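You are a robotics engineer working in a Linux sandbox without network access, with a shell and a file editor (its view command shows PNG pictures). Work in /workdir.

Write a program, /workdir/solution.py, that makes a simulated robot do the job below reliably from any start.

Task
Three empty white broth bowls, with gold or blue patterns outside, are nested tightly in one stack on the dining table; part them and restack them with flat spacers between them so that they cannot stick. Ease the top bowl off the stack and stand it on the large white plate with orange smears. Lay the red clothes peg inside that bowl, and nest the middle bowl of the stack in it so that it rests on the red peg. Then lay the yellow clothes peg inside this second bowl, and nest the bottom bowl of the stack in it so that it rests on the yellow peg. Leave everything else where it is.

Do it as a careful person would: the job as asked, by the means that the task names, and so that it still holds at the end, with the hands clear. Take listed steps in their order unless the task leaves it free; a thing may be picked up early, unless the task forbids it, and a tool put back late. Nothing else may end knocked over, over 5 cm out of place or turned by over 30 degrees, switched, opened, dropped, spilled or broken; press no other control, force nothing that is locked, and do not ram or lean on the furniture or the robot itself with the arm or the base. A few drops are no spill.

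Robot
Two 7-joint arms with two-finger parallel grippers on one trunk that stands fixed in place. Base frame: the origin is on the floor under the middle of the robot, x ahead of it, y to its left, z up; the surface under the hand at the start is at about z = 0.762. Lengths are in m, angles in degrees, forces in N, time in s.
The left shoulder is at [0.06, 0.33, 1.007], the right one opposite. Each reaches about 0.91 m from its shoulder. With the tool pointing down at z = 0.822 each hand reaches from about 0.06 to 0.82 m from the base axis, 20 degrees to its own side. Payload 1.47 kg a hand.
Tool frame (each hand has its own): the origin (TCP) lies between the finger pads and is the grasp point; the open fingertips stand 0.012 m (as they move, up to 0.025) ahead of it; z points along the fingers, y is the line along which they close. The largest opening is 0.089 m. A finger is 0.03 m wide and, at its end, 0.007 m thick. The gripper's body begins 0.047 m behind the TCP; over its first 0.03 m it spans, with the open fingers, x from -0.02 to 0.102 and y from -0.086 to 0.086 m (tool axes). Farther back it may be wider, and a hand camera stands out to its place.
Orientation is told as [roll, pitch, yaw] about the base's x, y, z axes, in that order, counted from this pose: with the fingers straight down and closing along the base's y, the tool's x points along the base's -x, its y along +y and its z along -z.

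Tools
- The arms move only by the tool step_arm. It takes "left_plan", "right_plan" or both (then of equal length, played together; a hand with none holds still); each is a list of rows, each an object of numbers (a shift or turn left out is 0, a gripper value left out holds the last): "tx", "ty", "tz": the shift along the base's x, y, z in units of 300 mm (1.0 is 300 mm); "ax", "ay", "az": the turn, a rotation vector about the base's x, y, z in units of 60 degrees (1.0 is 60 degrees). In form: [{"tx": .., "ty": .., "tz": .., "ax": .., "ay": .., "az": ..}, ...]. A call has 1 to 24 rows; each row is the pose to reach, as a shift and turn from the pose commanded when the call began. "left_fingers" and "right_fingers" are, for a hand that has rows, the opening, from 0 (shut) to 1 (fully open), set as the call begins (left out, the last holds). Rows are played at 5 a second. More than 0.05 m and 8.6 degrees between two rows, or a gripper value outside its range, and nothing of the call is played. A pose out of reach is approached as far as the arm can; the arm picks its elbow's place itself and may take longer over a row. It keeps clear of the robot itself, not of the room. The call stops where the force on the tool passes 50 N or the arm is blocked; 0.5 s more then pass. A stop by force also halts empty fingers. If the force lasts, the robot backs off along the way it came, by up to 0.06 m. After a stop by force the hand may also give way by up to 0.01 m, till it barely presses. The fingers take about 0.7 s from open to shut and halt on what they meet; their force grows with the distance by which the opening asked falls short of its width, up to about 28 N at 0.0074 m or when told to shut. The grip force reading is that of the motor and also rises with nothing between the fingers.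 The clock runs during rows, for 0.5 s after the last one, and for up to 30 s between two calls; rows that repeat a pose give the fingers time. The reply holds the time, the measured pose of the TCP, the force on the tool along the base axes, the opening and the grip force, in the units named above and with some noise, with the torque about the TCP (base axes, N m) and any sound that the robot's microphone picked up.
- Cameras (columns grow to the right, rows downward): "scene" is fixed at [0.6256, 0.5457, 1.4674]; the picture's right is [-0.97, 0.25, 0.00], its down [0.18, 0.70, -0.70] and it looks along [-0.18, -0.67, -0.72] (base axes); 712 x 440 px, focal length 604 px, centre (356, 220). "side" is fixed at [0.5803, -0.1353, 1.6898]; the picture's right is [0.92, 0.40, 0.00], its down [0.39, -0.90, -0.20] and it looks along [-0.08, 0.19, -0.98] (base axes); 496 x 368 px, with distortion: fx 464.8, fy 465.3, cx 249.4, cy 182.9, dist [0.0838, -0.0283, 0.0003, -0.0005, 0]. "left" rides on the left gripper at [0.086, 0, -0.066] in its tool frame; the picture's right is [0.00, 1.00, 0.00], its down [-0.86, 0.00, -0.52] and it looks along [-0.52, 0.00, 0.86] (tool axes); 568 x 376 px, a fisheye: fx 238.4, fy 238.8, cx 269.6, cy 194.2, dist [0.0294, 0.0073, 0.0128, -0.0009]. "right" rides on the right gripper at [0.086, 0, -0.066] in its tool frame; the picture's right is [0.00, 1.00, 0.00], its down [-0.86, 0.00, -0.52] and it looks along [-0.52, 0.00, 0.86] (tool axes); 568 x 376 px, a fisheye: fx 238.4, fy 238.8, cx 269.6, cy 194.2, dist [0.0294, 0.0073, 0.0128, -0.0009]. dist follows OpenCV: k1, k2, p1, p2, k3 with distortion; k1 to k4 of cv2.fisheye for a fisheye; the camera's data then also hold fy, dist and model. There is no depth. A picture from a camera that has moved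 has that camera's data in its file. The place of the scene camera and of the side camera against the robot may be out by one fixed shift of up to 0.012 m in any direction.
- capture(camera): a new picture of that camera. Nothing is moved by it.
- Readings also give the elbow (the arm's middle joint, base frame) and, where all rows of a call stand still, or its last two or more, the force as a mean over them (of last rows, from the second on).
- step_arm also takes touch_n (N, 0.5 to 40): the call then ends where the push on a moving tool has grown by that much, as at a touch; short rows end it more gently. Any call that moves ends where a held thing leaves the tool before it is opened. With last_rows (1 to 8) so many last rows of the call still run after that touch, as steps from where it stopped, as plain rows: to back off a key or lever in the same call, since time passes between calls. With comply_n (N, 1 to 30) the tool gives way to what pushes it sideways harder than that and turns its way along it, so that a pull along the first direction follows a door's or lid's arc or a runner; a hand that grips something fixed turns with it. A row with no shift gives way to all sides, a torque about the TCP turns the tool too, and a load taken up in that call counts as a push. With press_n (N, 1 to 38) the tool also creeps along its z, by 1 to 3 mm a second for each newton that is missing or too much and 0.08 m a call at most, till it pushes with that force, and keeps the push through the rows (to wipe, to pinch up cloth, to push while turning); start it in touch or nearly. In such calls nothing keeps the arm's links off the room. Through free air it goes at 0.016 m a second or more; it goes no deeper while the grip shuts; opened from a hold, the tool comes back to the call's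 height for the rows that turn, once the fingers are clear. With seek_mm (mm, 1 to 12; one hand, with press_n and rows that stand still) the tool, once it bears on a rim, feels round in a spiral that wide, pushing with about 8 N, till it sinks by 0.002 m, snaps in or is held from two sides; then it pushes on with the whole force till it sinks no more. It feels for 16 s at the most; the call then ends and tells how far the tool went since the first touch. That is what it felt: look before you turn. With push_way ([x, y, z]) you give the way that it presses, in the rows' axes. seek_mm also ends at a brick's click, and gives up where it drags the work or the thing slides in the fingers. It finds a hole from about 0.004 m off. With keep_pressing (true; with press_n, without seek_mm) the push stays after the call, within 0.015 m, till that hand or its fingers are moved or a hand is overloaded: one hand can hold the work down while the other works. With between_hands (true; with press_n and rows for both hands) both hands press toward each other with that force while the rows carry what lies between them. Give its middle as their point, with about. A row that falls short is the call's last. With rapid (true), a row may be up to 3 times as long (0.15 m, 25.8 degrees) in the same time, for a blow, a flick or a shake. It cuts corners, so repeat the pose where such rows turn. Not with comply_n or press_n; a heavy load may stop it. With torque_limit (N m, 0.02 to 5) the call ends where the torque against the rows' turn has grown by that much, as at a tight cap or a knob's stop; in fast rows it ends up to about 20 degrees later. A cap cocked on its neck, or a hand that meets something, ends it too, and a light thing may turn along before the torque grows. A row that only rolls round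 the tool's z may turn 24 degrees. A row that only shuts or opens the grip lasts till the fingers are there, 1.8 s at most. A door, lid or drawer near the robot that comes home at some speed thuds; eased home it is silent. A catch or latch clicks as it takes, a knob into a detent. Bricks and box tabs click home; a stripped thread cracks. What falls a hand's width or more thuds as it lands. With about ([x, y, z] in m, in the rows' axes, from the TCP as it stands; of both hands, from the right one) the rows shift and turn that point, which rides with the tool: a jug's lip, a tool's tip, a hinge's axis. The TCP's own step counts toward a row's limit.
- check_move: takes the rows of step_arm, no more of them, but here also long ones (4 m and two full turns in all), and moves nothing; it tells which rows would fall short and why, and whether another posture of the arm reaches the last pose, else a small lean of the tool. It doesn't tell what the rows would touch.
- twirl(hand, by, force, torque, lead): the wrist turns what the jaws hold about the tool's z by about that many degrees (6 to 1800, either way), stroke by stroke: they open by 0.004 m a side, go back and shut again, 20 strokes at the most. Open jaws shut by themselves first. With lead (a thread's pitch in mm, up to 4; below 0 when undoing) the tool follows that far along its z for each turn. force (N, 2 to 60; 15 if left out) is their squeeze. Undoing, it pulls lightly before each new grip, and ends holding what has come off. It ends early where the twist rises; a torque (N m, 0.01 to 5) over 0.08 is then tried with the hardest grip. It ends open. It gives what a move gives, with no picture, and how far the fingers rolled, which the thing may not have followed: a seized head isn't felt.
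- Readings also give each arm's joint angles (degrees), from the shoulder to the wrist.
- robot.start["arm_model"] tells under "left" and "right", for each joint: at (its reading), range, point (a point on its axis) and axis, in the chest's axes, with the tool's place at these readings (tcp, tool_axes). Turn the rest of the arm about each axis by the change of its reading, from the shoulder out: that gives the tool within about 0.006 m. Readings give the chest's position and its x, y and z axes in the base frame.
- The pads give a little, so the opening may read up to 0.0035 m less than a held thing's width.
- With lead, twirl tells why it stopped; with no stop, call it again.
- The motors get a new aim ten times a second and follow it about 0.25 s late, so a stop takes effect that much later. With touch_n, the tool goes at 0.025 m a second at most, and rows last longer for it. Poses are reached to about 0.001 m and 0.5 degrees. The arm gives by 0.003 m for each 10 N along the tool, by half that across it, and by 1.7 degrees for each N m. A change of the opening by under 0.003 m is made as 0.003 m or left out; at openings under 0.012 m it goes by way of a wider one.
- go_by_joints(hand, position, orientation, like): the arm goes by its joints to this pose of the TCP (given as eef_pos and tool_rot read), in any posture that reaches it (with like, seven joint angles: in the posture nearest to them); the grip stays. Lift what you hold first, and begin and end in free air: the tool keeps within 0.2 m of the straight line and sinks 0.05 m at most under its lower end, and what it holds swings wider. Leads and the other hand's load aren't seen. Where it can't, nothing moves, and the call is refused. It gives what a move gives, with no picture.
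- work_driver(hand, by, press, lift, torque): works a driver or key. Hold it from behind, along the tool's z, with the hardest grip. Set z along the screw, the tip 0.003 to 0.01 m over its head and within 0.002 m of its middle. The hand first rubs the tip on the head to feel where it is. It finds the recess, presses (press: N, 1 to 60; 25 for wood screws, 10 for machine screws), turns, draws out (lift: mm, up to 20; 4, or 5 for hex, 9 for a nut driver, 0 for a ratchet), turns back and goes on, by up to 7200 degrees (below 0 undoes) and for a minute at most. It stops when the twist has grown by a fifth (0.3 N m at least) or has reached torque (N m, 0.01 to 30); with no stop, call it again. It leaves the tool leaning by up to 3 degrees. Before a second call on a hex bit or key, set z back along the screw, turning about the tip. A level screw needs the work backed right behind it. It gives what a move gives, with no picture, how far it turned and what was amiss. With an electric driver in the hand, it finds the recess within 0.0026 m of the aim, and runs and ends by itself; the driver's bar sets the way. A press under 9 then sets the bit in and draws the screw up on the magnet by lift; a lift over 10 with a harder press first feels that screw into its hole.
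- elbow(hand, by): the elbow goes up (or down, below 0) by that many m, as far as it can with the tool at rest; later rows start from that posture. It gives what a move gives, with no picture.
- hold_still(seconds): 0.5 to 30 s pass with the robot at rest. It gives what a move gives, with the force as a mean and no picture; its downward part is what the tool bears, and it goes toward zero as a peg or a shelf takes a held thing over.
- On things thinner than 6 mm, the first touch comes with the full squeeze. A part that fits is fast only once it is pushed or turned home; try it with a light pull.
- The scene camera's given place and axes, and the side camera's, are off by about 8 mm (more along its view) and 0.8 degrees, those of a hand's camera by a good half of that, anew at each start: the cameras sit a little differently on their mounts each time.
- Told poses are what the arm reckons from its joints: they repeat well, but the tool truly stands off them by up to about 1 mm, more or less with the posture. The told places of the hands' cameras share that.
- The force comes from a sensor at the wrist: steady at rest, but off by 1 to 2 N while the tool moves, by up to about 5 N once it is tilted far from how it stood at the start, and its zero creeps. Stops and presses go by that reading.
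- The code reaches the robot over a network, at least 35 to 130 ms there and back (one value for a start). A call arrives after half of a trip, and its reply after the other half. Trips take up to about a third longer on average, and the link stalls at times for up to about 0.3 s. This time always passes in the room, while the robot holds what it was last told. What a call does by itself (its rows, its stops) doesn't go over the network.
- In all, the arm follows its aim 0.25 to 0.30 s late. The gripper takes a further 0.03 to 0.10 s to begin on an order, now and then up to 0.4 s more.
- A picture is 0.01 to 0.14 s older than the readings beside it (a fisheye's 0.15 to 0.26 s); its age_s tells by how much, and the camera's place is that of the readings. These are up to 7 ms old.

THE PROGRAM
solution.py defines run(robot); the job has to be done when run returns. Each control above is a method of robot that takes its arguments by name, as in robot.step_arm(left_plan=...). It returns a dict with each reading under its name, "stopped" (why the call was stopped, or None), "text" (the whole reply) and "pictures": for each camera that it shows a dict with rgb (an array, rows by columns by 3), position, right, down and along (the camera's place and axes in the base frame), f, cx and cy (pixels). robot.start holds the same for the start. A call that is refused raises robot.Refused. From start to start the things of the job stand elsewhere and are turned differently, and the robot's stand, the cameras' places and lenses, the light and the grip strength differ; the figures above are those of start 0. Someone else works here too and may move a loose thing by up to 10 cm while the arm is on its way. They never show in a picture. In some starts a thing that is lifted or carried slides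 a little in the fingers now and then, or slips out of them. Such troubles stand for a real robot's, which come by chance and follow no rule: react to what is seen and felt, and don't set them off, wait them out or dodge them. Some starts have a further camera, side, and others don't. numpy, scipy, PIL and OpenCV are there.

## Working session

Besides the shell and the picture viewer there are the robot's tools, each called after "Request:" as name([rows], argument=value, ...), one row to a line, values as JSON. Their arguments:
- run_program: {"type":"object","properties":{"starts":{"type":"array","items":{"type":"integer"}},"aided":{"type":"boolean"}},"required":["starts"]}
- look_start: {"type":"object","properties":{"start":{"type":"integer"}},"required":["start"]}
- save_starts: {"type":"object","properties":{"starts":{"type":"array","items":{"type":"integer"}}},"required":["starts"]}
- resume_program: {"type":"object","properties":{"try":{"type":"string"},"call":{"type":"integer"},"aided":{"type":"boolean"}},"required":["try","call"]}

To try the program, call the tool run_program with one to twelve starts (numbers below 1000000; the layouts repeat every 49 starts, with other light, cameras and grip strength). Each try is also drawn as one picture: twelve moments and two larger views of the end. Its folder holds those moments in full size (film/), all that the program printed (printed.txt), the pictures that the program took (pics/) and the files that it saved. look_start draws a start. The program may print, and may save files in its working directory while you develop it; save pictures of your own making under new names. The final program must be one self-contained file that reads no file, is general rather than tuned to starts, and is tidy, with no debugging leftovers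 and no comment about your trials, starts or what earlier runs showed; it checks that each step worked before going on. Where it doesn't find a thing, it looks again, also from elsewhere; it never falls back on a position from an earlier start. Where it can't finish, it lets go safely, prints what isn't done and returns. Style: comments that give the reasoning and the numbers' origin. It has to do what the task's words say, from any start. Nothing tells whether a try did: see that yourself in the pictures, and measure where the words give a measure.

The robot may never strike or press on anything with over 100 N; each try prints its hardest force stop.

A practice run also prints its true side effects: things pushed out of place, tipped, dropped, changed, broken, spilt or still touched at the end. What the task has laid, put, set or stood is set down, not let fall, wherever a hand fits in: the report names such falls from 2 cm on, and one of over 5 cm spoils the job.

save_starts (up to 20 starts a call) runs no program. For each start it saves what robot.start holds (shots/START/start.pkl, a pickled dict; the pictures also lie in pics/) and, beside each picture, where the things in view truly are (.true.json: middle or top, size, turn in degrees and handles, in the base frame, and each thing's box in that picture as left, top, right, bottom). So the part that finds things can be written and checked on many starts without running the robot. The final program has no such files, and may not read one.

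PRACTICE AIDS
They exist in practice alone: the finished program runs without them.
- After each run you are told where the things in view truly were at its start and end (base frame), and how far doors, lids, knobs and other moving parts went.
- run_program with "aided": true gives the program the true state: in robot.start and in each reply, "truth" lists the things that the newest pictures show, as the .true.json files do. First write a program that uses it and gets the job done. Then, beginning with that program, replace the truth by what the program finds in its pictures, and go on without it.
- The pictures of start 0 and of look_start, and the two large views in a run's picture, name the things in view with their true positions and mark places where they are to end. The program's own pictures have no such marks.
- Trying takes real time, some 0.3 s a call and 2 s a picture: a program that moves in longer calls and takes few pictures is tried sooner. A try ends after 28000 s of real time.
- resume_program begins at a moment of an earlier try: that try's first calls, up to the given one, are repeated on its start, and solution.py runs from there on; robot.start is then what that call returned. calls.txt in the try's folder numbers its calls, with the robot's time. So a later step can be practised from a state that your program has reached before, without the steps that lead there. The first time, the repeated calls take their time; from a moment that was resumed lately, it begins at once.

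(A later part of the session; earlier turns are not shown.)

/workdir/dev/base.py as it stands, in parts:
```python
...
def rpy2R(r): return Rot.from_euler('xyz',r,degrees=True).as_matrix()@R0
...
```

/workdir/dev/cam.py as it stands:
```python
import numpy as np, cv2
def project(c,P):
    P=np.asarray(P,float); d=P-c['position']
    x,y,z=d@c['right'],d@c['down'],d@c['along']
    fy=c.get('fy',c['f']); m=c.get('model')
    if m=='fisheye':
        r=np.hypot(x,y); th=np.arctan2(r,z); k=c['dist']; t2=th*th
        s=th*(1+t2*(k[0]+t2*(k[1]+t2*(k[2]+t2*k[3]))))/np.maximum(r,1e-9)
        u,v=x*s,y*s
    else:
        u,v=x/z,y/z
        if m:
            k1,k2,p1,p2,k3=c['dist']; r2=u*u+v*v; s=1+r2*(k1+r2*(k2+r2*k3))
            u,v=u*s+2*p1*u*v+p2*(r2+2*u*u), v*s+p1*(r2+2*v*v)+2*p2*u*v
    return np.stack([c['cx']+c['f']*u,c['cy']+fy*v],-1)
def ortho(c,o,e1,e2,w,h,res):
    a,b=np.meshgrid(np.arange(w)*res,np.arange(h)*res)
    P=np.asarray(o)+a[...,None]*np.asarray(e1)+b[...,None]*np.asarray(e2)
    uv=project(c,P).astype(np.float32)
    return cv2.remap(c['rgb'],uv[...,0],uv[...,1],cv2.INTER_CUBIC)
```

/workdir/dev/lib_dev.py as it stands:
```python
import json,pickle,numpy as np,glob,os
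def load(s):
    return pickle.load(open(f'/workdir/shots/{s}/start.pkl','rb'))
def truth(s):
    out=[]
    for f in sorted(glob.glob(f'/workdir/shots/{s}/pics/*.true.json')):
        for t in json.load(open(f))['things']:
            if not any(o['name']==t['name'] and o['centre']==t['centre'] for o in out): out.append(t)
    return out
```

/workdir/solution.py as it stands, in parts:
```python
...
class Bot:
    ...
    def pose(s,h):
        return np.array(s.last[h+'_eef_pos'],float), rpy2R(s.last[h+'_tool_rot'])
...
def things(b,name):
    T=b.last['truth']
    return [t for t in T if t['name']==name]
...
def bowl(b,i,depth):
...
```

View /tmp/a.png

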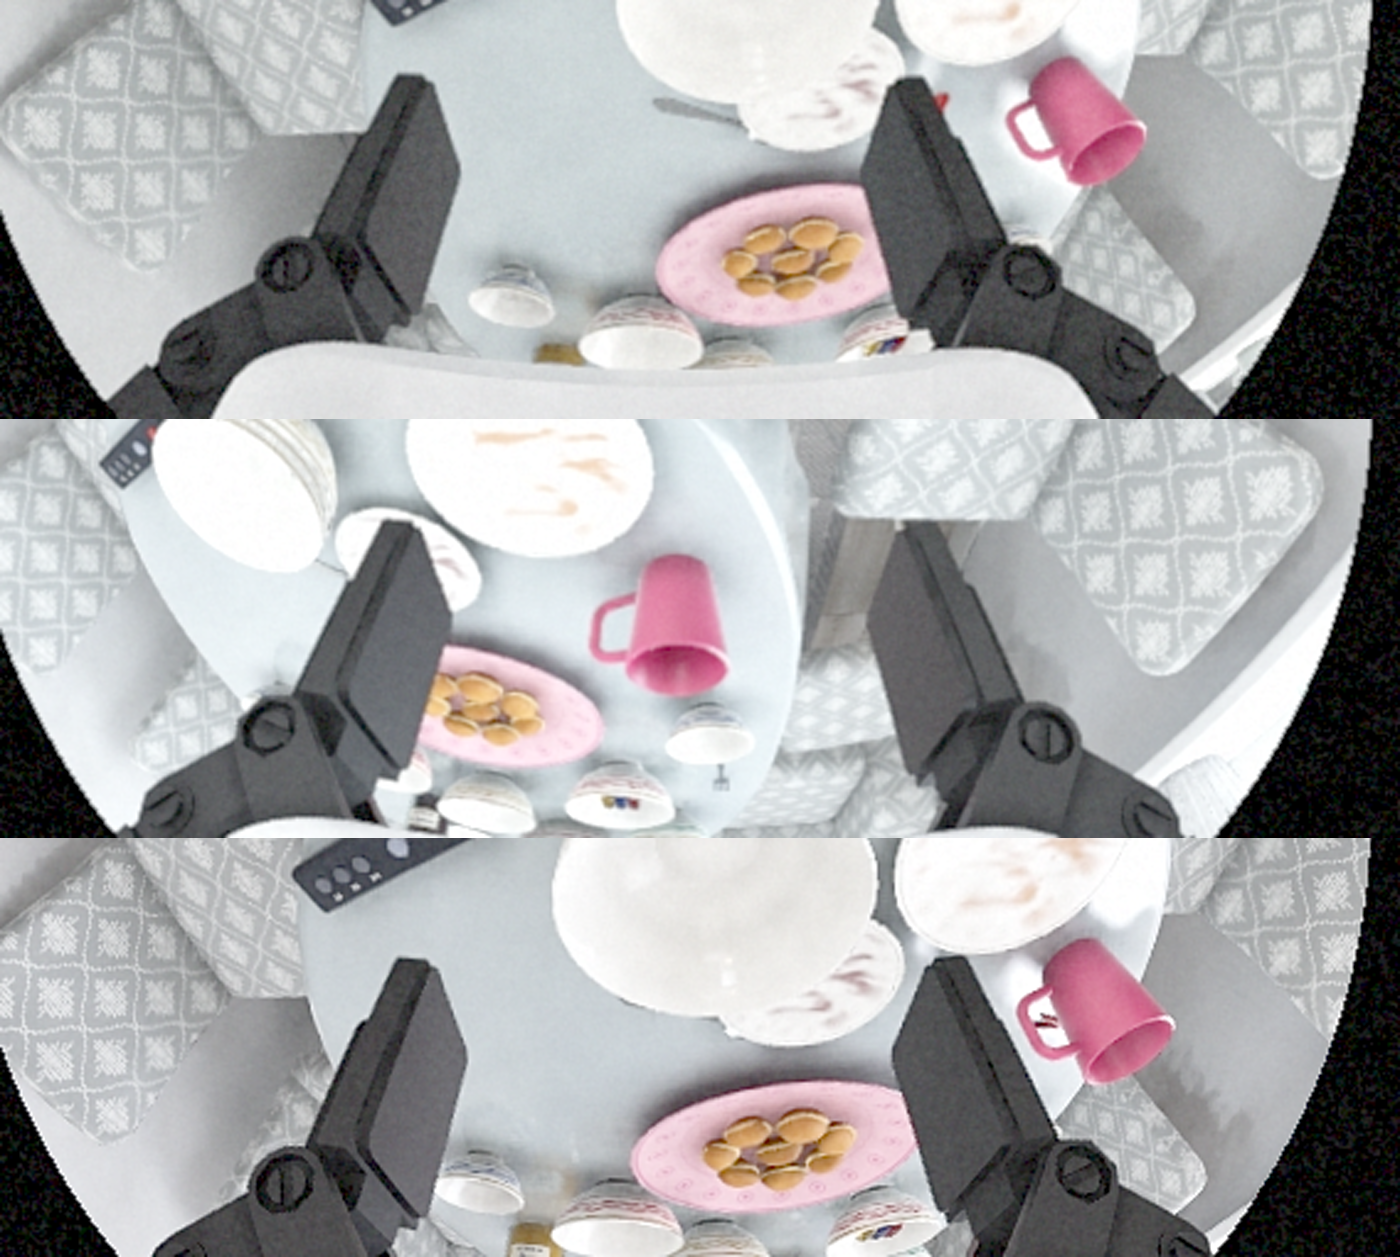

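```bash
cd /workdir; ls runs/005_start0/pics runs/007_start0 | head -40; cat > dev/cal1.py <<'E'
import sys; sys.path.insert(0,'dev')
from lib_dev import *; from cam import *; from base import *
from scipy.optimize import least_squares
from scipy.ndimage import map_coordinates, gaussian_filter
np.set_printoptions(precision=4,suppress=True,linewidth=200)
def toolcam(st,h):
    c=dict(st['pictures'][h]); p=np.array(st[h+'_eef_pos']); R=rpy2R(st[h+'_tool_rot'])
    c['position']=R.T@(np.array(c['position'])-p)
    for k in ('right','down','along'): c[k]=R.T@np.array(c[k])
    return c,p,R
def moved(c,x):
    d=dict(c); Q=Rot.from_rotvec(x[3:6]).as_matrix(); d['position']=c['position']+x[:3]
    for k in ('right','down','along'): d[k]=Q@c[k]
    return d
def model(w,g):
    hx,tip,th,sl,dy=g
    P=[];T=[];N=[]
    for s in (-1,1):
        y=w/2+dy
        segs=[((hx,y+0.002,tip),(hx,y+th-0.002,tip),3,(0,0,1)),((hx-0.004,y,tip),(-hx+0.004,y,tip),9,(0,-1,0.5)),((-hx,y,tip-0.005),(-hx,y,tip-0.034),12,(0,-1,0)),
              ((hx,y+th+sl*0.003,tip-0.003),(hx,y+th+sl*0.014,tip-0.014),6,(0,1,0))]
        for a,b,n,o in segs:
            a=np.array(a)*[1,s,1];b=np.array(b)*[1,s,1]
            P.append(np.linspace(a,b,n));T.append(np.tile(b-a,(n,1)));N.append(np.tile(np.array(o)*[1,s,1],(n,1)))
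    return np.vstack(P),np.vstack(T),np.vstack(N)
def normals(c,P,T,N):
    u=project(c,P); t=project(c,P+0.02*T)-u; n=t[:,::-1]*[1,-1]; n/=np.linalg.norm(n,axis=1)[:,None]
    n*=np.sign(((project(c,P+1e-3*N)-u)*n).sum(1))[:,None]
    return u,n
def samp(im,uv): return map_coordinates(im,[uv[...,1],uv[...,0]],order=1,mode='nearest')
def calib(c,w,g):
    gray=c['rgb'].astype(np.float32).mean(2); P,T,N=model(w,g)
    L=gaussian_filter(np.log(gray+20),1.2)
    G=np.stack(np.meshgrid(*[np.arange(-0.014,0.0141,0.001)]*3,indexing='ij'),-1).reshape(-1,3)
    u,n=normals(c,P,T,N)
    U=project(c,P[None]-G[:,None])
    sc=np.clip(samp(L,U+2*n)-samp(L,U-2*n),-1,0.6).mean(1)
    x=np.r_[G[sc.argmax()],0,0,0]
    S=gaussian_filter(gray,0.6)
    for rng in (4,2.5):
        u,n=normals(moved(c,x),P,T,N); t=np.arange(-rng,rng+.01,0.1)
        pr=samp(S,u[:,None]+(t[:,None]+0.7)*n[:,None])-samp(S,u[:,None]+(t[:,None]-0.7)*n[:,None])
        k=pr.argmax(1); ok=(k>0)&(k<len(t)-1)&(pr.max(1)>8); E=u+t[k,None]*n
        f=lambda x: np.r_[(((project(moved(c,x),P)-E)*n).sum(1))[ok]/0.4, x[:3]/0.005, x[3:]/0.006]
        x=least_squares(f,x,loss='soft_l1',x_scale=0.005).x
    return x,E,n,ok,sc.max()
if __name__=='__main__':
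    g=np.array([0.015,0.012,0.007,0.17,0])
    D=[]
    for s in range(49):
        st=load(s)
        for h in ('left','right'):
            c,p,R=toolcam(st,h); w=st[h+'_width']
            x,E,n,ok,sc=calib(c,w,g)
            r=((project(moved(c,x),model(w,g)[0])-E)*n).sum(1)
            D.append((s,h,x,E,n,ok,sc,r))
    X=np.array([d[2] for d in D]); print('mean',X.mean(0),'std',X.std(0)); print('sc',np.sort([d[6] for d in D])[:10], 'ok',np.sort([d[5].sum() for d in D])[:10])
    r=np.array([d[7] for d in D]); print(np.round(np.median(r,0),2)); print(np.round(r.std(0),2))
    pickle.dump(D,open('/tmp/cal.pkl','wb'))
E
time python dev/cal1.py
```

```text
runs/005_start0/pics:
000_left.json
000_left.png
000_right.json
000_right.png
000_scene.json
000_scene.png
000_side.json
000_side.png
022_right.json
022_right.png
026_right.json
026_right.png
036_right.json
036_right.png
037_left.json
037_left.png
038_scene.json
038_scene.png

runs/007_start0:
calls.txt
film
film.png
pics
printed.txt
solution.py
mean [-0.0014  0.0001  0.0005 -0.0013  0.0125 -0.0015] std [0.0039 0.0026 0.0053 0.0047 0.006  0.0043]
sc [0.4607 0.4754 0.4786 0.4848 0.4869 0.5027 0.5044 0.5056 0.5066 0.5071] ok [49 51 51 51 51 52 52 52 52 52]
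[ 0.23  0.04  0.07 -0.02 -0.02 -0.07 -0.09 -0.1  -0.11 -0.11 -0.14 -0.13  0.51  0.44  0.41  0.32  0.36  0.32  0.31  0.28  0.27  0.24  0.18  0.21 -0.06  0.6   1.32  2.12  2.7   2.71  0.22  0.16  0.12
  0.01  0.01 -0.02 -0.07 -0.13 -0.16 -0.19 -0.22 -0.19  0.37  0.36  0.33  0.29  0.35  0.37  0.33  0.29  0.33  0.25  0.18  0.22 -0.14  0.55  1.31  2.03  2.65  2.69]
[0.75 0.51 0.61 0.82 0.61 0.52 0.39 0.16 0.2  0.15 0.18 0.18 0.6  0.51 0.88 0.75 0.62 0.28 0.39 0.51 0.48 0.23 0.42 0.26 0.36 0.49 0.58 0.34 0.15 0.48 0.37 0.42 0.32 0.33 0.44 0.47 0.5  0.52 0.53
 0.55 0.57 0.58 0.74 0.66 0.57 0.57 0.63 0.52 0.44 0.18 0.19 0.18 0.2  0.23 0.59 0.62 0.85 0.68 1.06 0.37]
real	0m43.582s
user	0m37.817s
sys	0m4.710s
```

```bash
cd /workdir; cat > dev/cal2.py <<'E'
import sys; sys.path.insert(0,'dev')
from cal1 import *
S=[load(s) for s in range(49)]
g=np.array([0.015,0.012,0.007,0.0,0])
for it in range(2):
    D=[]
    for s,st in enumerate(S):
        for h in ('left','right'):
            c,p,R=toolcam(st,h); w=st[h+'_width']
            x,E,n,ok,sc=calib(c,w,g)
            D.append((c,w,x,E,n,ok))
    # linear joint fit
    A=np.zeros((5,5));b=np.zeros(5); keep=[]
    for c,w,x,E,n,ok in D:
        f=lambda x,g: np.r_[(((project(moved(c,x),model(w,g)[0])-E)*n).sum(1))[ok]/0.4, x[:3]/0.004, x[3:]/0.005]
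        r=f(x,g); Jx=np.stack([(f(x+1e-5*e,g)-r)/1e-5 for e in np.eye(6)],1); Jg=np.stack([(f(x,g+1e-5*e)-r)/1e-5 for e in np.eye(5)],1)
        W=1/np.sqrt(np.sqrt(1+r**2)); W[-6:]=1
        r=r*W;Jx*=W[:,None];Jg*=W[:,None]
        Pj=np.eye(len(r))-Jx@np.linalg.pinv(Jx)
        A+=Jg.T@Pj@Jg; b+=Jg.T@Pj@r
    X=np.array([d[2] for d in D]); print('mean',X.mean(0),'std',X.std(0))
    r=np.array([((project(moved(c,x),model(w,g)[0])-E)*n).sum(1) for c,w,x,E,n,ok in D]); print(np.round(np.median(r,0),2)); print(np.round(1.48*np.median(abs(r),0),2))
    g=g-np.linalg.solve(A,b); print('g',g, np.sqrt(np.diag(np.linalg.inv(A))))
print(np.round(np.linalg.norm(X[:,:3],axis=1)*1000,1)); print(np.round(np.degrees(np.linalg.norm(X[:,3:],axis=1)),2))
E
time python dev/cal2.py
```

```text
mean [-0.001   0.      0.0018 -0.0016 -0.0018 -0.0016] std [0.0038 0.0026 0.0054 0.0046 0.0041 0.0038]
[ 0.66  0.64  0.63 -0.23 -0.28 -0.22 -0.22 -0.19 -0.12 -0.12 -0.12 -0.11  0.07  0.04 -0.01 -0.01 -0.03  0.02  0.08  0.02  0.06  0.01 -0.    0.08 -0.15 -0.19 -0.16 -0.2  -0.18 -0.2   0.69  0.73  0.7
 -0.25 -0.25 -0.19 -0.21 -0.22 -0.22 -0.19 -0.21 -0.11 -0.03  0.02 -0.06 -0.04 -0.04 -0.    0.02  0.02  0.03  0.04  0.02  0.05 -0.26 -0.22 -0.23 -0.27 -0.28 -0.27]
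[1.05 0.99 0.99 0.39 0.44 0.34 0.32 0.31 0.2  0.2  0.22 0.19 0.28 0.28 0.29 0.24 0.19 0.22 0.17 0.19 0.26 0.17 0.21 0.18 0.31 0.32 0.3  0.34 0.32 0.32 1.11 1.13 1.06 0.4  0.38 0.29 0.32 0.33 0.34
 0.28 0.31 0.2  0.22 0.25 0.23 0.22 0.24 0.22 0.2  0.18 0.2  0.16 0.19 0.22 0.41 0.34 0.34 0.4  0.43 0.41]
g [ 0.0148  0.0108  0.0075 -0.0007  0.0002] [0.0001 0.0005 0.     0.0019 0.0002]
mean [-0.0005  0.      0.     -0.0017 -0.0001 -0.0017] std [0.0038 0.0026 0.0054 0.0047 0.0038 0.0038]
[ 0.19  0.07  0.05 -0.08 -0.07  0.   -0.06 -0.02  0.   -0.01 -0.   -0.    0.04  0.1   0.    0.02  0.    0.04  0.06 -0.02 -0.02  0.02 -0.03 -0.    0.01  0.02 -0.01 -0.02  0.03 -0.    0.18  0.12  0.1
 -0.06 -0.06  0.   -0.08 -0.09 -0.05 -0.06 -0.07 -0.01 -0.03  0.03 -0.03 -0.07 -0.04 -0.02  0.06 -0.    0.01  0.04  0.01 -0.04 -0.09 -0.08 -0.06 -0.09 -0.14 -0.18]
[0.37 0.2  0.25 0.2  0.23 0.17 0.16 0.17 0.18 0.16 0.15 0.17 0.25 0.27 0.23 0.26 0.21 0.25 0.21 0.17 0.24 0.23 0.2  0.23 0.22 0.24 0.26 0.21 0.22 0.22 0.32 0.26 0.23 0.2  0.17 0.17 0.19 0.25 0.2
 0.24 0.18 0.18 0.28 0.27 0.19 0.23 0.18 0.22 0.21 0.2  0.18 0.17 0.2  0.21 0.24 0.28 0.27 0.24 0.27 0.33]
g [0.0147 0.0107 0.0076 0.0008 0.0001] [0.0001 0.0005 0.     0.0019 0.0002]
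[ 5.9  5.1  9.3  9.1  6.1  6.   8.   7.6  1.8  4.2  3.6  3.6 11.9  4.1  8.1 10.3 13.4  9.9  6.   8.   5.2  4.3  6.1  8.1  5.9 12.1  5.7 10.5  4.1  5.2 18.1  4.   9.7  7.3  4.7  8.1  4.3  1.8  4.2
  1.4  2.6  1.8  6.9  5.   5.3  2.7  4.5  9.3  4.   1.8  7.5  6.2  3.3  8.   8.2  0.6  4.8  3.8  4.   9.1  2.1  7.6  6.1  5.4  7.4  3.7  4.5  7.   6.   6.   6.4  8.9 12.3  7.   2.1  4.8  5.4  5.9
  5.6 15.5 13.1  4.5  7.1  6.1  7.8  6.6  4.2  5.3  4.2  5.4  5.6  8.6  2.   7.4 14.3  2.4  9.7  8.8]
[0.53 0.27 0.47 0.44 0.3  0.18 0.6  0.47 0.42 0.35 0.14 0.39 0.34 0.24 0.16 0.27 0.47 0.56 0.32 0.51 0.25 0.12 0.06 0.32 0.35 0.1  0.42 0.67 0.62 0.79 0.87 0.35 0.47 0.35 0.48 0.11 0.3  0.41 0.44
 0.32 0.16 0.24 0.24 0.26 0.56 0.7  0.24 0.41 0.47 0.52 0.19 0.32 0.3  0.19 0.34 0.56 0.47 0.27 0.7  0.59 0.47 0.25 0.79 0.16 0.59 0.3  0.57 0.3  1.07 0.29 0.07 0.14 0.21 0.34 0.32 0.32 0.29 0.21
 0.84 0.14 0.22 0.51 0.45 0.34 0.3  0.36 0.54 0.34 0.18 0.05 0.3  0.55 0.37 0.46 0.55 0.47 0.5  0.61]
real	1m24.001s
user	1m13.087s
sys	0m9.446s
```

```bash
cd /workdir; python - <<'E'
import sys; sys.path.insert(0,'dev')
from lib_dev import *
np.set_printoptions(precision=3,suppress=True,linewidth=200)
st=load(0)
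for h in ('left','right'):
    m=st['arm_model'][h]
    for k in m: print(h,k,np.array(m[k]).tolist())
for s in range(49):
    st=load(s); print(s,st['left_eef_pos'],st['left_joint angles'],st['right_eef_pos'],st['right_joint angles'])
print(set(t['name'] for s in range(49) for t in truth(s)))
for t in truth(3):
    if 'size' in t: print(t['name'],t['centre'],t['size'],t['yaw'],t['foot_top_z'])
E
```

```text
left at [60.88, -22.57, -21.86, 115.88, -8.28, 85.23, -138.8]
left range [[-175.0, 175.0], [-116.0, 118.0], [-175.0, 175.0], [-3.0, 181.0], [-175.0, 175.0], [-95.0, 178.0], [-175.0, 175.0]]
left point [[0.06, 0.33, 0.0], [0.06, 0.33, 0.0], [0.0053, 0.4283, 0.2706], [0.0442, 0.3985, 0.2893], [0.313, 0.1776, 0.3374], [0.313, 0.1776, 0.3374], [0.3702, 0.1275, 0.2405]]
left axis [[0.0, 0.0, -1.0], [0.8736, 0.4866, 0.0], [0.1868, -0.3353, -0.9234], [0.6436, 0.7519, -0.1429], [-0.7493, 0.657, 0.0825], [0.6593, 0.7519, 0.0006], [-0.0009, 0.0, 1.0]]
left slides [False, False, False, False, False, False, False]
left tcp [0.3703, 0.1275, 0.0907]
left tool_axes [[-1.0, 0.0009, -0.0009], [0.0009, 1.0, 0.0], [0.0009, 0.0, -1.0]]
right at [83.99, -25.35, -48.85, 114.58, -19.04, 83.13, -139.62]
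right range [[-175.0, 175.0], [-116.0, 118.0], [-175.0, 175.0], [-3.0, 181.0], [-175.0, 175.0], [-95.0, 178.0], [-175.0, 175.0]]
right point [[0.06, -0.33, 0.0], [0.06, -0.33, 0.0], [0.0469, -0.4548, 0.2648], [0.0894, -0.4279, 0.2796], [0.3715, -0.2211, 0.3113], [0.3715, -0.2211, 0.3113], [0.4295, -0.1719, 0.2143]]
right axis [[0.0, 0.0, 1.0], [-0.9945, 0.1048, 0.0], [-0.0448, -0.4258, 0.9037], [-0.5831, 0.7457, 0.3224], [0.7563, 0.6431, -0.1197], [-0.648, 0.7617, -0.0016], [0.001, -0.0012, -1.0]]
right slides [False, False, False, False, False, False, False]
right tcp [0.4296, -0.1721, 0.0645]
right tool_axes [[-1.0, -0.0001, -0.001], [-0.0001, 1.0, -0.0012], [0.001, -0.0012, -1.0]]
0 [0.3704, 0.1275, 1.0976] [60.9, -22.6, -21.9, 115.9, -8.3, 85.2, -138.8] [0.4296, -0.1721, 1.0714] [84.0, -25.3, -48.9, 114.6, -19.0, 83.1, -139.6]
1 [0.4601, 0.2251, 1.0695] [66.7, -18.8, -44.1, 113.2, -13.1, 80.8, -153.6] [0.4141, -0.2068, 1.0402] [80.0, -33.2, -47.5, 123.9, -24.2, 81.0, -138.2]
2 [0.4212, 0.1924, 1.0865] [38.1, -18.5, -14.3, 115.4, -4.5, 82.5, -154.9] [0.4135, -0.2083, 1.0295] [79.2, -33.2, -47.7, 125.7, -24.4, 79.2, -138.5]
3 [0.3655, 0.1403, 1.08] [61.4, -25.5, -23.1, 120.7, -9.8, 83.1, -138.5] [0.4009, -0.2317, 1.086] [77.4, -37.2, -43.1, 119.3, -24.4, 89.8, -139.2]
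4 [0.4331, 0.1629, 1.0534] [40.0, -14.2, -14.0, 117.0, -3.5, 76.7, -152.8] [0.4187, -0.1972, 1.0117] [80.4, -30.8, -49.6, 127.0, -23.7, 75.3, -138.5]
5 [0.4104, 0.2143, 1.0681] [37.3, -22.3, -15.4, 121.4, -5.9, 80.2, -156.0] [0.4425, -0.1352, 1.0549] [55.9, -11.0, -26.2, 112.9, -4.9, 77.0, -148.8]
6 [0.4444, 0.1286, 1.0439] [58.0, -10.1, -27.8, 113.9, -4.9, 75.0, -148.3] [0.4473, -0.2241, 0.9891] [89.6, -34.8, -61.7, 125.9, -31.4, 74.9, -138.1]
7 [0.4155, 0.2036, 1.0275] [38.2, -20.5, -16.0, 126.6, -5.8, 73.2, -155.2] [0.3754, -0.1118, 1.0822] [48.1, -18.7, -11.1, 116.5, -3.6, 81.9, -141.8]
8 [0.4173, 0.2001, 1.0304] [38.3, -19.8, -15.8, 125.6, -5.5, 73.8, -154.9] [0.4163, -0.2028, 1.0731] [80.2, -31.6, -45.9, 118.2, -22.2, 85.3, -139.1]
9 [0.4302, 0.1707, 1.0009] [38.9, -14.4, -14.3, 125.9, -3.8, 68.1, -153.5] [0.4283, -0.176, 1.0471] [83.9, -26.8, -49.9, 119.0, -20.6, 79.6, -138.8]
10 [0.5364, 0.3103, 1.0305] [-95.6, -30.3, 81.2, 105.4, 30.3, 81.0, 158.9] [0.4238, -0.1877, 1.0763] [82.2, -28.3, -47.2, 115.7, -20.6, 84.7, -139.4]
11 [0.4361, 0.1549, 0.9916] [39.4, -11.7, -13.4, 124.9, -2.9, 66.4, -152.6] [0.4343, -0.1608, 1.0736] [85.2, -22.8, -49.9, 112.8, -17.5, 82.7, -140.1]
12 [0.4229, 0.186, 1.0252] [38.9, -17.6, -15.1, 124.6, -4.8, 72.5, -154.2] [0.576, -0.2975, 0.9892] [115.8, -43.0, -89.2, 100.4, -43.4, 83.0, -146.4]
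13 [0.4482, 0.1172, 1.0358] [41.1, -7.3, -11.6, 113.4, -1.6, 73.6, -150.0] [0.3556, -0.1641, 1.0918] [63.5, -30.4, -25.1, 121.6, -12.4, 86.6, -137.7]
14 [0.438, 0.1502, 1.0331] [40.1, -12.0, -13.3, 118.4, -2.9, 73.3, -152.1] [0.3607, -0.1529, 1.0859] [58.6, -27.3, -21.4, 121.3, -9.6, 84.5, -139.6]
15 [0.3529, 0.1705, 1.0984] [58.4, -30.4, -21.6, 121.2, -10.8, 87.5, -139.9] [0.4318, -0.1668, 1.0562] [84.8, -24.7, -50.1, 116.5, -19.0, 80.4, -139.3]
16 [0.4035, 0.2268, 1.0811] [36.3, -24.3, -15.4, 120.8, -6.3, 82.7, -157.0] [0.4439, -0.1295, 1.0204] [55.1, -9.6, -25.6, 117.5, -4.4, 71.3, -148.8]
17 [0.4582, 0.2585, 1.0493] [70.4, -24.7, -49.7, 117.8, -19.0, 79.3, -153.0] [0.4406, -0.1427, 1.0125] [83.4, -17.2, -51.2, 120.0, -14.0, 71.5, -142.0]
18 [0.4872, 0.2169, 1.0] [101.3, -32.2, -72.3, 116.7, -31.4, 76.3, -139.9] [0.3535, -0.1685, 1.0985] [63.4, -31.2, -24.9, 121.0, -12.6, 87.8, -137.8]
19 [0.4054, 0.2233, 1.0592] [36.9, -24.0, -15.9, 124.1, -6.6, 79.2, -156.5] [0.4234, -0.1879, 1.0368] [81.1, -28.5, -48.5, 122.1, -21.5, 78.5, -139.2]
20 [0.4291, 0.1739, 1.0552] [67.6, -20.0, -37.7, 117.9, -12.4, 78.5, -145.9] [0.3692, -0.1324, 1.0873] [60.0, -23.4, -21.6, 118.3, -8.6, 83.8, -139.1]
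21 [0.3743, 0.1142, 1.0952] [60.5, -20.4, -21.2, 114.8, -7.1, 84.2, -138.7] [0.41, -0.2149, 1.052] [78.8, -34.7, -46.0, 123.0, -24.4, 83.3, -138.6]
22 [0.435, 0.1574, 1.0636] [50.5, -14.1, -22.6, 114.6, -5.5, 78.5, -150.4] [0.396, -0.2394, 1.0944] [87.6, -45.4, -46.3, 117.8, -31.1, 96.1, -132.4]
23 [0.4175, 0.1983, 1.0612] [38.2, -19.7, -15.1, 120.5, -5.1, 78.8, -155.0] [0.4377, -0.1508, 1.0086] [83.3, -19.1, -51.4, 121.6, -15.7, 71.3, -141.4]
24 [0.4327, 0.1632, 1.0537] [40.0, -14.2, -14.0, 117.0, -3.5, 76.9, -152.9] [0.4402, -0.1434, 1.013] [83.3, -17.3, -51.1, 120.0, -14.0, 71.6, -141.9]
25 [0.4878, 0.2182, 0.9921] [96.1, -25.0, -71.4, 118.5, -25.0, 71.7, -145.1] [0.484, -0.2262, 0.9993] [86.7, -20.2, -65.1, 119.0, -19.4, 70.8, -150.4]
26 [0.4404, 0.1413, 0.996] [40.0, -9.9, -12.8, 122.5, -2.3, 67.1, -151.8] [0.4051, -0.2235, 1.0451] [77.7, -36.7, -45.6, 125.2, -25.5, 83.1, -138.3]
27 [0.3642, 0.1438, 1.0954] [61.2, -25.8, -22.8, 118.4, -9.7, 85.7, -138.8] [0.4111, -0.2129, 1.0608] [78.9, -34.0, -45.6, 121.4, -23.7, 84.4, -138.8]
28 [0.421, 0.1925, 1.023] [38.5, -18.5, -15.5, 125.7, -5.1, 72.2, -154.6] [0.4361, -0.1564, 1.0484] [86.1, -22.5, -51.5, 116.4, -17.9, 78.5, -139.6]
29 [0.4289, 0.174, 1.0765] [39.2, -15.7, -13.9, 114.7, -3.8, 80.6, -153.6] [0.4256, -0.1814, 1.0411] [81.7, -27.2, -48.7, 120.7, -20.5, 78.8, -139.5]
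30 [0.4716, 0.2272, 1.0069] [78.6, -20.1, -57.1, 120.5, -17.7, 71.6, -151.1] [0.4369, -0.155, 0.9941] [83.4, -19.6, -52.3, 124.0, -16.6, 69.1, -141.2]
31 [0.4613, 0.2269, 1.0035] [78.8, -23.4, -56.1, 122.7, -20.3, 71.9, -148.5] [0.4397, -0.1458, 0.9921] [83.5, -17.2, -52.4, 123.2, -14.5, 68.1, -142.0]
32 [0.4082, 0.2187, 1.0716] [37.0, -23.1, -15.5, 121.5, -6.1, 80.8, -156.4] [0.4193, -0.1959, 1.0545] [81.3, -30.8, -47.5, 120.3, -22.4, 82.2, -138.7]
33 [0.4196, 0.1954, 1.0461] [38.6, -19.3, -15.4, 122.6, -5.2, 76.0, -154.8] [0.4416, -0.1366, 1.0511] [55.7, -11.4, -26.1, 113.9, -5.1, 76.3, -148.9]
34 [0.4376, 0.151, 1.0542] [40.3, -12.3, -13.4, 115.3, -2.9, 76.7, -152.1] [0.3502, -0.1751, 1.0982] [60.2, -31.7, -22.9, 121.8, -11.8, 88.0, -139.2]
35 [0.4403, 0.1434, 1.0497] [40.9, -11.2, -13.4, 114.9, -2.6, 76.0, -151.6] [0.4084, -0.2173, 1.0304] [78.9, -35.8, -47.3, 126.7, -25.9, 80.4, -137.8]
36 [0.4331, 0.1631, 1.0199] [39.5, -13.8, -13.9, 122.2, -3.5, 71.2, -152.9] [0.4238, -0.1863, 1.0731] [82.3, -28.3, -47.5, 116.1, -20.6, 84.2, -139.4]
37 [0.413, 0.2091, 1.0838] [37.3, -21.2, -14.9, 118.1, -5.4, 82.5, -155.9] [0.4178, -0.1987, 1.0293] [80.2, -31.1, -48.2, 124.6, -23.3, 78.4, -138.8]
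38 [0.3951, 0.2396, 1.0662] [35.7, -26.9, -16.2, 125.1, -7.3, 80.9, -157.8] [0.4427, -0.134, 1.0552] [55.9, -10.8, -26.1, 112.7, -4.8, 77.1, -148.8]
39 [0.4195, 0.1936, 1.0151] [38.5, -18.6, -15.6, 127.1, -5.3, 71.1, -154.7] [0.5535, -0.2261, 0.9885] [-59.8, 36.3, 89.8, 104.1, -37.2, 78.5, -141.4]
40 [0.4278, 0.1783, 1.0197] [39.0, -16.1, -14.7, 124.2, -4.3, 71.3, -153.8] [0.4317, -0.1662, 0.9938] [83.0, -22.7, -52.1, 125.6, -18.9, 69.8, -140.2]
41 [0.4315, 0.1672, 1.0404] [39.7, -14.8, -14.2, 119.8, -3.7, 74.5, -153.1] [0.407, -0.2208, 1.0769] [77.9, -35.0, -44.1, 119.6, -23.6, 87.3, -139.3]
42 [0.4414, 0.2143, 1.0121] [34.6, -15.7, -15.9, 125.1, -4.5, 70.2, -159.2] [0.4683, -0.2636, 0.9982] [95.4, -45.2, -66.2, 121.4, -40.9, 82.9, -136.5]
43 [0.4904, 0.2114, 0.9936] [103.3, -31.7, -74.2, 116.7, -31.6, 75.2, -139.4] [0.4258, -0.1816, 1.0644] [82.9, -27.6, -48.3, 117.0, -20.5, 82.6, -139.2]
44 [0.4165, 0.2008, 1.0117] [38.1, -19.7, -15.9, 128.5, -5.7, 70.6, -155.1] [0.5024, -0.2675, 1.0219] [98.2, -35.9, -72.0, 112.5, -34.3, 81.7, -144.2]
45 [0.4304, 0.1703, 1.0243] [39.3, -14.9, -14.3, 122.5, -3.8, 72.0, -153.3] [0.4558, -0.1869, 1.0019] [97.6, -31.4, -65.0, 120.9, -29.2, 75.4, -135.8]
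46 [0.4364, 0.1536, 1.0368] [40.0, -12.6, -13.5, 118.4, -3.0, 73.8, -152.3] [0.4201, -0.1937, 1.072] [81.4, -29.8, -46.8, 117.2, -21.3, 84.6, -139.2]
47 [0.3609, 0.1524, 1.0929] [61.3, -27.5, -23.2, 119.9, -10.5, 85.8, -138.7] [0.4177, -0.1998, 1.0554] [80.8, -31.5, -47.1, 120.7, -22.8, 82.6, -138.7]
48 [0.4464, 0.1213, 0.9904] [40.5, -6.7, -11.6, 120.3, -1.5, 66.3, -150.4] [0.4077, -0.2197, 1.0478] [78.2, -35.8, -45.9, 124.3, -25.1, 83.0, -138.4]
{'remote power button', 'saucer', 'remote number one button', 'teaspoon', 'remote channel button', 'clothes peg', 'remote number three button', 'remote control', 'mug', 'plate', 'remote number two button', 'broth bowl'}
broth bowl [0.54, -0.12, 0.821] [0.16, 0.152, 0.073] -90.0 [0.784, 0.857]
plate [0.56, 0.105, 0.771] [0.2, 0.19, 0.019] -90.0 [0.762, 0.781]
clothes peg [0.721, 0.091, 0.766] [0.014, 0.072, 0.009] -129.0 [0.762, 0.771]
broth bowl [0.54, -0.12, 0.81] [0.16, 0.152, 0.073] -90.0 [0.773, 0.846]
clothes peg [0.434, 0.053, 0.766] [0.014, 0.072, 0.009] -9.0 [0.762, 0.771]
broth bowl [0.54, -0.12, 0.798] [0.16, 0.152, 0.073] -90.0 [0.762, 0.835]
remote control [0.565, -0.335, 0.77] [0.044, 0.17, 0.017] 28.0 [0.762, 0.779]
mug [0.703, 0.207, 0.815] [0.123, 0.084, 0.105] -80.0 [0.762, 0.867]
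```

```bash
mkdir -p /workdir/src; cd /workdir; cat > src/a_head.py <<'E'
"""Part three nested bowls and restack them on the plate with a clothes peg between each pair.

Everything is found with the two hand cameras. Each grasp is picked from many
candidates by reach and by clearance from what stands round it, and each step
is checked by sight, grip width and wrist force before the next one begins.
Lengths are in m and forces in N; angles are in radians unless marked.
"""
from collections import namedtuple
from dataclasses import dataclass, field, replace
from functools import lru_cache

import cv2
import numpy as np
from scipy.ndimage import distance_transform_edt, gaussian_filter, map_coordinates
from scipy.optimize import least_squares
from scipy.spatial.transform import Rotation

HANDS = ("left", "right")
UP = np.array([0.0, 0.0, 1.0])
DOWNWARD = np.diag([-1.0, 1.0, -1.0])   # tool axes at roll = pitch = yaw = 0
TABLE = 0.762                           # height of the table top, as given

# Sizes of the things.
BOWL_R, BOWL_H = 0.080, 0.073
BOWL_FLOOR = 0.008                      # inner floor above the foot
BOWL_WALL = ((0.0, 0.004), (0.031, 0.004), (0.042, 0.011), (0.051, 0.020), (0.062, 0.034),
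             (0.071, 0.051), (0.0765, 0.069))   # (radius, height) of the wall's middle
BOWL_THICK = 0.008
BOWL_WEIGHT = 2.75
NESTED = 0.011                          # rim to rim, bowl in bowl
SPACED = 0.022                          # rim to rim with a peg between
PLATE_R, PLATE_H, PLATE_FLOOR = 0.100, 0.019, 0.004
MUG_R, MUG_H, MUG_HANDLE = 0.042, 0.105, 0.081  # the handle's reach from the mug's axis
PEG_L, PEG_W, PEG_H = 0.072, 0.014, 0.009
LOW_H = 0.022                           # saucer, platter rim, spoon and remote control

# The gripper.
JAW_MAX = 0.089
FINGER_HALF, FINGER_THICK = 0.015, 0.0075

# The part of the base frame that is searched and mapped, in square cells.
AREA_X, AREA_Y, CELL = (0.20, 1.04), (-0.50, 0.56), 0.002


class Trouble(Exception):
    """A step can't be done, or didn't work."""


def unit(v):
    v = np.asarray(v, float)
    return v / np.maximum(np.linalg.norm(v, axis=-1, keepdims=True), 1e-12)


def level(angle):
    """The horizontal unit vector with that heading."""
    angle = np.asarray(angle, float)
    return np.stack([np.cos(angle), np.sin(angle), np.zeros_like(angle)], -1)


def turn(vector):
    return Rotation.from_rotvec(vector).as_matrix()


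def turn_between(start, end):
    """The rotation vector, in base axes, that takes the axes `start` to the axes `end`."""
    return Rotation.from_matrix(end @ np.swapaxes(start, -1, -2)).as_rotvec()


def swing(a, b):
    """The smallest rotation that takes the unit vector a to the unit vector b."""
    axis = np.cross(a, b)
    return turn(unit(axis) * np.arctan2(np.linalg.norm(axis), a @ b))


def tool_axes(heading, lean=0.0, roll=0.0):
    """Tool axes with the camera on the `heading` side, the fingers leaning toward that side
    by `lean`, and rolled about the tool's x by `roll`."""
    angles = np.stack(np.broadcast_arrays(np.asarray(heading) + np.pi, lean, roll), -1)
    return Rotation.from_euler("ZYX", angles).as_matrix() @ DOWNWARD


def combinations(*values):
    return [g.ravel() for g in np.meshgrid(*values, indexing="ij")]


def gap(a, b):
    """Horizontal distance."""
    return np.linalg.norm(np.asarray(a)[..., :2] - np.asarray(b)[..., :2], axis=-1)


def area_points(z):
    x, y = np.meshgrid(np.arange(*AREA_X, CELL), np.arange(*AREA_Y, CELL), indexing="ij")
    return np.stack([x, y, np.full_like(x, z)], -1)


def area_value(grid, points):
    i = np.rint((points[..., 0] - AREA_X[0]) / CELL).astype(int)
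    j = np.rint((points[..., 1] - AREA_Y[0]) / CELL).astype(int)
    return grid[np.clip(i, 0, grid.shape[0] - 1), np.clip(j, 0, grid.shape[1] - 1)]


@dataclass
class Ring:
    """The rim of a bowl, of the plate or of the mug."""
    centre: np.ndarray
    axis: np.ndarray = field(default_factory=UP.copy)

    @property
    def tilt(self):
        return np.arccos(np.clip(self.axis[2], -1, 1))

    def outward(self, angle):
        return level(angle) @ swing(UP, self.axis).T

    def raised(self, height):
        return Ring(self.centre + height * self.axis, self.axis)


Peg = namedtuple("Peg", "centre heading")
Pose = namedtuple("Pose", "at axes")
E
cat > src/b_geom.py <<'E'


# ---------------------------------------------------------------- the arms and what they may hit

class Arm:
    """Kinematics of one arm from the robot's own model, for many postures at once."""

    def __init__(self, start, hand):
        model = start["arm_model"][hand]
        chest = np.array(start["chest axes"], float).T
        origin = np.array(start["chest position"], float)
        self.zero = np.radians(model["at"])
        self.low, self.high = np.radians(model["range"]).T
        self.points = np.array(model["point"]) @ chest.T + origin
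        self.axes = unit(np.array(model["axis"]) @ chest.T)
        self.tcp = chest @ np.array(model["tcp"]) + origin
        self.tool = Rotation.from_matrix(chest @ np.array(model["tool_axes"]).T).as_matrix()
        self.shoulder = self.points[1]

    def forward(self, joints):
        """The TCP, the tool axes, and a point on each joint's axis with its direction."""
        rotation, shift = np.eye(3)[None], np.zeros((len(joints), 3))
        points, axes = [], []
        for j in range(7):
            points.append(rotation @ self.points[j] + shift)
            axes.append(np.broadcast_to(rotation @ self.axes[j], shift.shape))
            rotation = rotation @ turn(np.outer(joints[:, j] - self.zero[j], self.axes[j]))
            shift = points[-1] - rotation @ self.points[j]
        return rotation @ self.tcp + shift, rotation @ self.tool, np.stack(points, 1), np.stack(axes, 1)

    def follow(self, joints, at, axes, rounds=40):
        """Damped least squares from `joints` toward the poses; gives the joints and whether they arrive."""
        margin = np.radians(6)          # the robot picks the elbow itself, so leave it room
        for _ in range(rounds):
            tcp, tool, points, directions = self.forward(joints)
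            error = np.hstack([at - tcp, 0.3 * turn_between(tool, axes)])
            size = np.linalg.norm(error, axis=1)
            if size.max() < 3e-4:
                break
            error *= np.minimum(1, 0.1 / np.maximum(size, 1e-9))[:, None]
            moves = np.concatenate([np.cross(directions, tcp[:, None] - points), 0.3 * directions], 2)
            damping = (1e-4 + 0.05 * np.minimum(size, 0.1))[:, None, None] * np.eye(6)
            step = moves @ np.linalg.solve(moves.transpose(0, 2, 1) @ moves + damping, error[..., None])
            joints = np.clip(joints + step[..., 0], self.low + margin, self.high - margin)
        return joints, size < 1e-3

    def solve(self, at, axes):
        """Postures with the elbow up: point the arm at the wrist, then roll the hand into place."""
        wrist = at - 0.25 * axes[:, :, 2] - self.shoulder
        joints = np.tile(np.radians([0.0, 30, 0, 90, 0, 60, 0]), (len(at), 1))
        joints[:, 0] = np.arctan2(wrist[:, 1], wrist[:, 0]) * self.axes[0, 2]
        tool = self.forward(joints)[1]
        tilted = turn(np.cross(tool[:, :, 2], axes[:, :, 2])) @ tool
        _, _, _, directions = self.forward(joints)
        joints[:, 6] = np.sum(turn_between(tilted, axes) * directions[:, 6], 1)
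        return self.follow(joints, at, axes, 60)

    def spare_reach(self, at, axes):
        """How much farther the wrist could go. It lies 0.247 behind the TCP and 0.076 off the
        tool's axis, and at most 0.649 from the shoulder."""
        offset = at - 0.247 * axes[..., 2] - self.shoulder
        along = np.sum(offset * axes[..., 2], -1)
        across = np.sqrt(np.maximum(np.sum(offset ** 2, -1) - along ** 2, 0))
        return 0.649 - np.hypot(along, across - 0.076)

    def spheres(self, joints):
        """Spheres that cover the forearm and the wrist."""
        _, tool, points, axes = self.forward(joints)
        wrist, housing = points[:, 4], points[:, 6] - 0.097 * tool[:, :, 2]
        fore = axes[:, 4] * np.sign(np.sum(axes[:, 4] * (points[:, 3] - wrist), 1))[:, None]
        centres = [wrist + d * fore for d in np.arange(0.04, 0.35, 0.04)]
        centres += [wrist + d * axes[:, 5] for d in (-0.025, 0, 0.025)]
        centres += [(wrist + housing) / 2, housing, points[:, 3]]
        return np.stack(centres, 1), np.full(len(centres), 0.046)


def fingertip(width):
    """How far the fingertips stand ahead of the TCP: the linkage pushes them out as they shut."""
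    return np.interp(width, JAW_MAX * np.array([0, 0.15, 0.3, 0.5, 0.75, 1]),
                     [0.0241, 0.025, 0.0246, 0.0235, 0.0192, 0.012])


@lru_cache(maxsize=None)
def hand_spheres(width):
    """Spheres that cover the hand at that opening, in tool axes: centres, radii, is part of a finger."""
    def block(x, y, z, radius, finger=False):
        lines = [np.linspace(a + radius, b - radius, int(np.ceil((b - a - 2 * radius) / (1.3 * radius))) + 1)
                 if b - a > 2 * radius else np.array([(a + b) / 2]) for a, b in (x, y, z)]
        return [(*c, 1.15 * radius, finger) for c in zip(*combinations(*lines))]

    inner, tip, knuckle = width / 2, fingertip(width), 0.055 + 0.35 * width
    side = block((-FINGER_HALF, FINGER_HALF), (inner, inner + FINGER_THICK), (tip - 0.024, tip), 0.00375, True)
    side += block((-FINGER_HALF, FINGER_HALF), (inner, inner + 0.015), (tip - 0.060, tip - 0.020), 0.0075, True)
    for share in np.linspace(0, 1, 6):  # the link from the finger's root out to the knuckle
        side.append((0, (1 - share) * (inner + 0.018) + share * (knuckle - 0.010),
                     (1 - share) * (tip - 0.047) - share * 0.052, 0.011, False))
    side += block((-0.009, 0.009), (knuckle - 0.018, knuckle), (-0.087, -0.045), 0.009)
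    parts = side + [(x, -y, *rest) for x, y, *rest in side]
    for back in np.arange(0.061, 0.145, 0.013):     # the body widens toward the flange
        half = np.interp(back, [0.047, 0.15], [0.023, 0.0375])
        parts += block((-half, half), (-0.05, 0.05), (-back, -back), 0.0135)
    parts += block((-0.056, -0.030), (-0.018, 0.018), (-0.123, -0.085), 0.012)  # box opposite the camera
    parts += block((0.070, 0.110), (-0.016, 0.016), (-0.105, -0.050), 0.016)    # camera
    parts += block((0.030, 0.080), (0, 0), (-0.135, -0.090), 0.012)             # its bracket
    parts += [(0, 0, -back, 0.040, False) for back in np.arange(0.165, 0.24, 0.018)]
    parts.append((0, 0.042, -0.17, 0.014, False))                               # cable plug
    parts = np.array(parts, float)
    return parts[:, :3], parts[:, 3], parts[:, 4] > 0


@lru_cache(maxsize=None)
def bowl_distances():
    """Distance from a bowl's wall by radius and by height above its foot less 0.05, in 1 mm cells."""
    wall = np.ones((200, 250), np.uint8)
    line = np.rint((np.array(BOWL_WALL)[:, ::-1] + [0.05, 0]) * 1000).astype(np.int32)
    cv2.polylines(wall, [line], False, 0)
    return distance_transform_edt(wall) / 1000 - BOWL_THICK / 2


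def bowl_floor(radius):
    """Height of a bowl's inner face above its foot."""
    r, h = np.array(BOWL_WALL).T
    return np.interp(radius + 0.003, r, h) + BOWL_THICK / 2


def bowl_spheres(rim):
    """Spheres along the underside of a bowl."""
    out = rim.outward(np.linspace(0, 2 * np.pi, 30, endpoint=False))
    centres = np.vstack([rim.centre + r * out + (h - BOWL_H) * rim.axis for r, h in BOWL_WALL[1:]])
    return centres, np.full(len(centres), BOWL_THICK / 2)


@dataclass
class Scene:
    """What stands on the table."""
    plate: Ring = None
    mug: Ring = None
    handle: float = 0.0                 # heading of the mug's handle
    low: np.ndarray = None              # map of the horizontal distance from the other, low things
    bare: np.ndarray = None             # map of how far the bare table top goes on to all sides
    bowls: tuple = ()

    def distance(self, points):
        """Distance of the points from all but the table top."""
        def solid(across, top):
            above = points[..., 2] - top
            return np.hypot(np.maximum(across, 0), np.maximum(above, 0)) + np.minimum(np.maximum(across, above), 0)

        parts = [np.full(points.shape[:-1], 0.1)]
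        if self.low is not None:
            parts.append(solid(area_value(self.low, points), TABLE + LOW_H))
        if self.plate is not None:      # the plate is flat to 0.065 and rises from there
            radius = gap(points, self.plate.centre)
            top = TABLE + np.interp(radius, [0.065, PLATE_R], [PLATE_FLOOR, PLATE_H])
            parts.append(solid(radius - PLATE_R, top))
        if self.mug is not None:        # its handle is 0.012 thick and ends 0.008 under the rim
            offset = points - self.mug.centre
            along, across = offset @ level(self.handle), offset @ level(self.handle + np.pi / 2)
            parts.append(solid(gap(points, self.mug.centre) - MUG_R, TABLE + MUG_H))
            parts.append(solid(np.hypot(along - np.clip(along, 0, MUG_HANDLE - 0.006), across) - 0.006,
                               TABLE + MUG_H - 0.008))
        table = bowl_distances()
        for rim in self.bowls:
            offset = points - rim.centre
            height = offset @ rim.axis
            radius = np.sqrt(np.maximum(np.sum(offset ** 2, -1) - height ** 2, 0))
            i = np.clip(np.rint(radius * 1000), 0, table.shape[0] - 1).astype(int)
            j = np.clip(np.rint((height + BOWL_H + 0.05) * 1000), 0, table.shape[1] - 1).astype(int)
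            parts.append(table[i, j])
        return np.min(parts, 0)

    def clearance(self, centres, radii):
        """Least distance of a set of spheres from everything, the table top included."""
        return (np.minimum(self.distance(centres), centres[..., 2] - TABLE) - radii).min(-1)

    def hand_clearance(self, at, axes, width, fingers=True):
        """Clearance of the hand at each pose. The fingers may touch the table, and are left out
        altogether where they are meant to hold something that the scene contains."""
        centres, radii, finger = hand_spheres(round(float(width), 3))
        points = at[:, None] + centres @ axes.transpose(0, 2, 1)
        least = self.clearance(points[:, ~finger], radii[~finger])
        if fingers:
            least = np.minimum(least, (self.distance(points[:, finger]) - radii[finger]).min(1))
        return least

    def support(self, point):
        """Height of the surface on which something lying at that place would rest."""
        heights = [TABLE]
        if self.plate is not None and gap(point, self.plate.centre) < PLATE_R:
            heights.append(TABLE + np.interp(gap(point, self.plate.centre), [0.065, PLATE_R], [PLATE_FLOOR, PLATE_H]))
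        for rim in self.bowls:
            if gap(point, rim.centre) < BOWL_R - 0.02:
                heights.append(rim.centre[2] - BOWL_H + bowl_floor(gap(point, rim.centre)))
        return max(heights)
E
cat > /tmp/v.py <<'E'
import sys,pickle; sys.path.insert(0,'dev')
exec(open('src/a_head.py').read()+open('src/b_geom.py').read())
from cam import *; from base import rpy2R
o=pickle.load(open('runs/006_start19/hand_90_0.3.pkl','rb')); print(type(o), o.keys() if hasattr(o,'keys') else [type(x) for x in o])
print(len(hand_spheres(0.03)[0]))
print(np.round(tool_axes(0,0.3,0),2), np.round(tool_axes(0,0,0.3),2))
E
python /tmp/v.py; cat runs/006_start19/solution.py | tail -30
```

```text
<class 'tuple'> [<class 'dict'>, <class 'dict'>]
285
[[ 0.96 -0.    0.3 ]
 [-0.   -1.   -0.  ]
 [ 0.3   0.   -0.96]] [[ 1.   -0.   -0.  ]
 [-0.   -0.96 -0.3 ]
 [ 0.    0.3  -0.96]]
        o=s.r.capture(camera=c)
        s.n+=1
        with open(f'cap_{s.n:02d}_{c}_{tag}.pkl','wb') as f: pickle.dump(o,f)
        if 'truth' in o: s.truth=o['truth']
        return o
    def tr(s,o=None,names=('broth bowl','clothes peg','plate')):
        o=o or s.last
        T=o.get('truth',[])
        if isinstance(T,dict): T=T.get('things',T)
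        for t in T:
            if t['name'] in names: print('      ',t['name'],t['centre'],t['yaw'],t['tilt'],t['foot_top_z'])
def run(robot):
    b=Bot(robot); h='left'
    sc=robot.start['pictures']['scene']; print(sc['along'],sc['position'])
    b.joints('right',[0.35,-0.45,1.05],rpy2R([0,0,-60]))
    # tool lies across the scene camera's view
    al=np.array(sc['along']); z=-np.array(sc['right'])
    if z[0]<0: z=-z
    mid=sc['position']+al*0.5
    print(mid)
    for roll in (0,90,180):
        x=np.cross(al,z); x/=np.linalg.norm(x)
        if x[2]<0: x=-x
        R=np.c_[x,np.cross(z,x),z]@Rot.from_euler('z',roll,degrees=True).as_matrix()
        try: b.joints(h,mid+0.14*z,R,like=[20,0,0,90,0,0,0])
        except robot.Refused as e: print(e); continue
        for f in ((0.3,1.0) if roll==90 else (0.3,)):
            b.move(h,fingers=f,hold=3)
            o=b.r.capture(camera='scene')
            pickle.dump((o,b.last),open(f'hand_{roll}_{f}.pkl','wb'))
```

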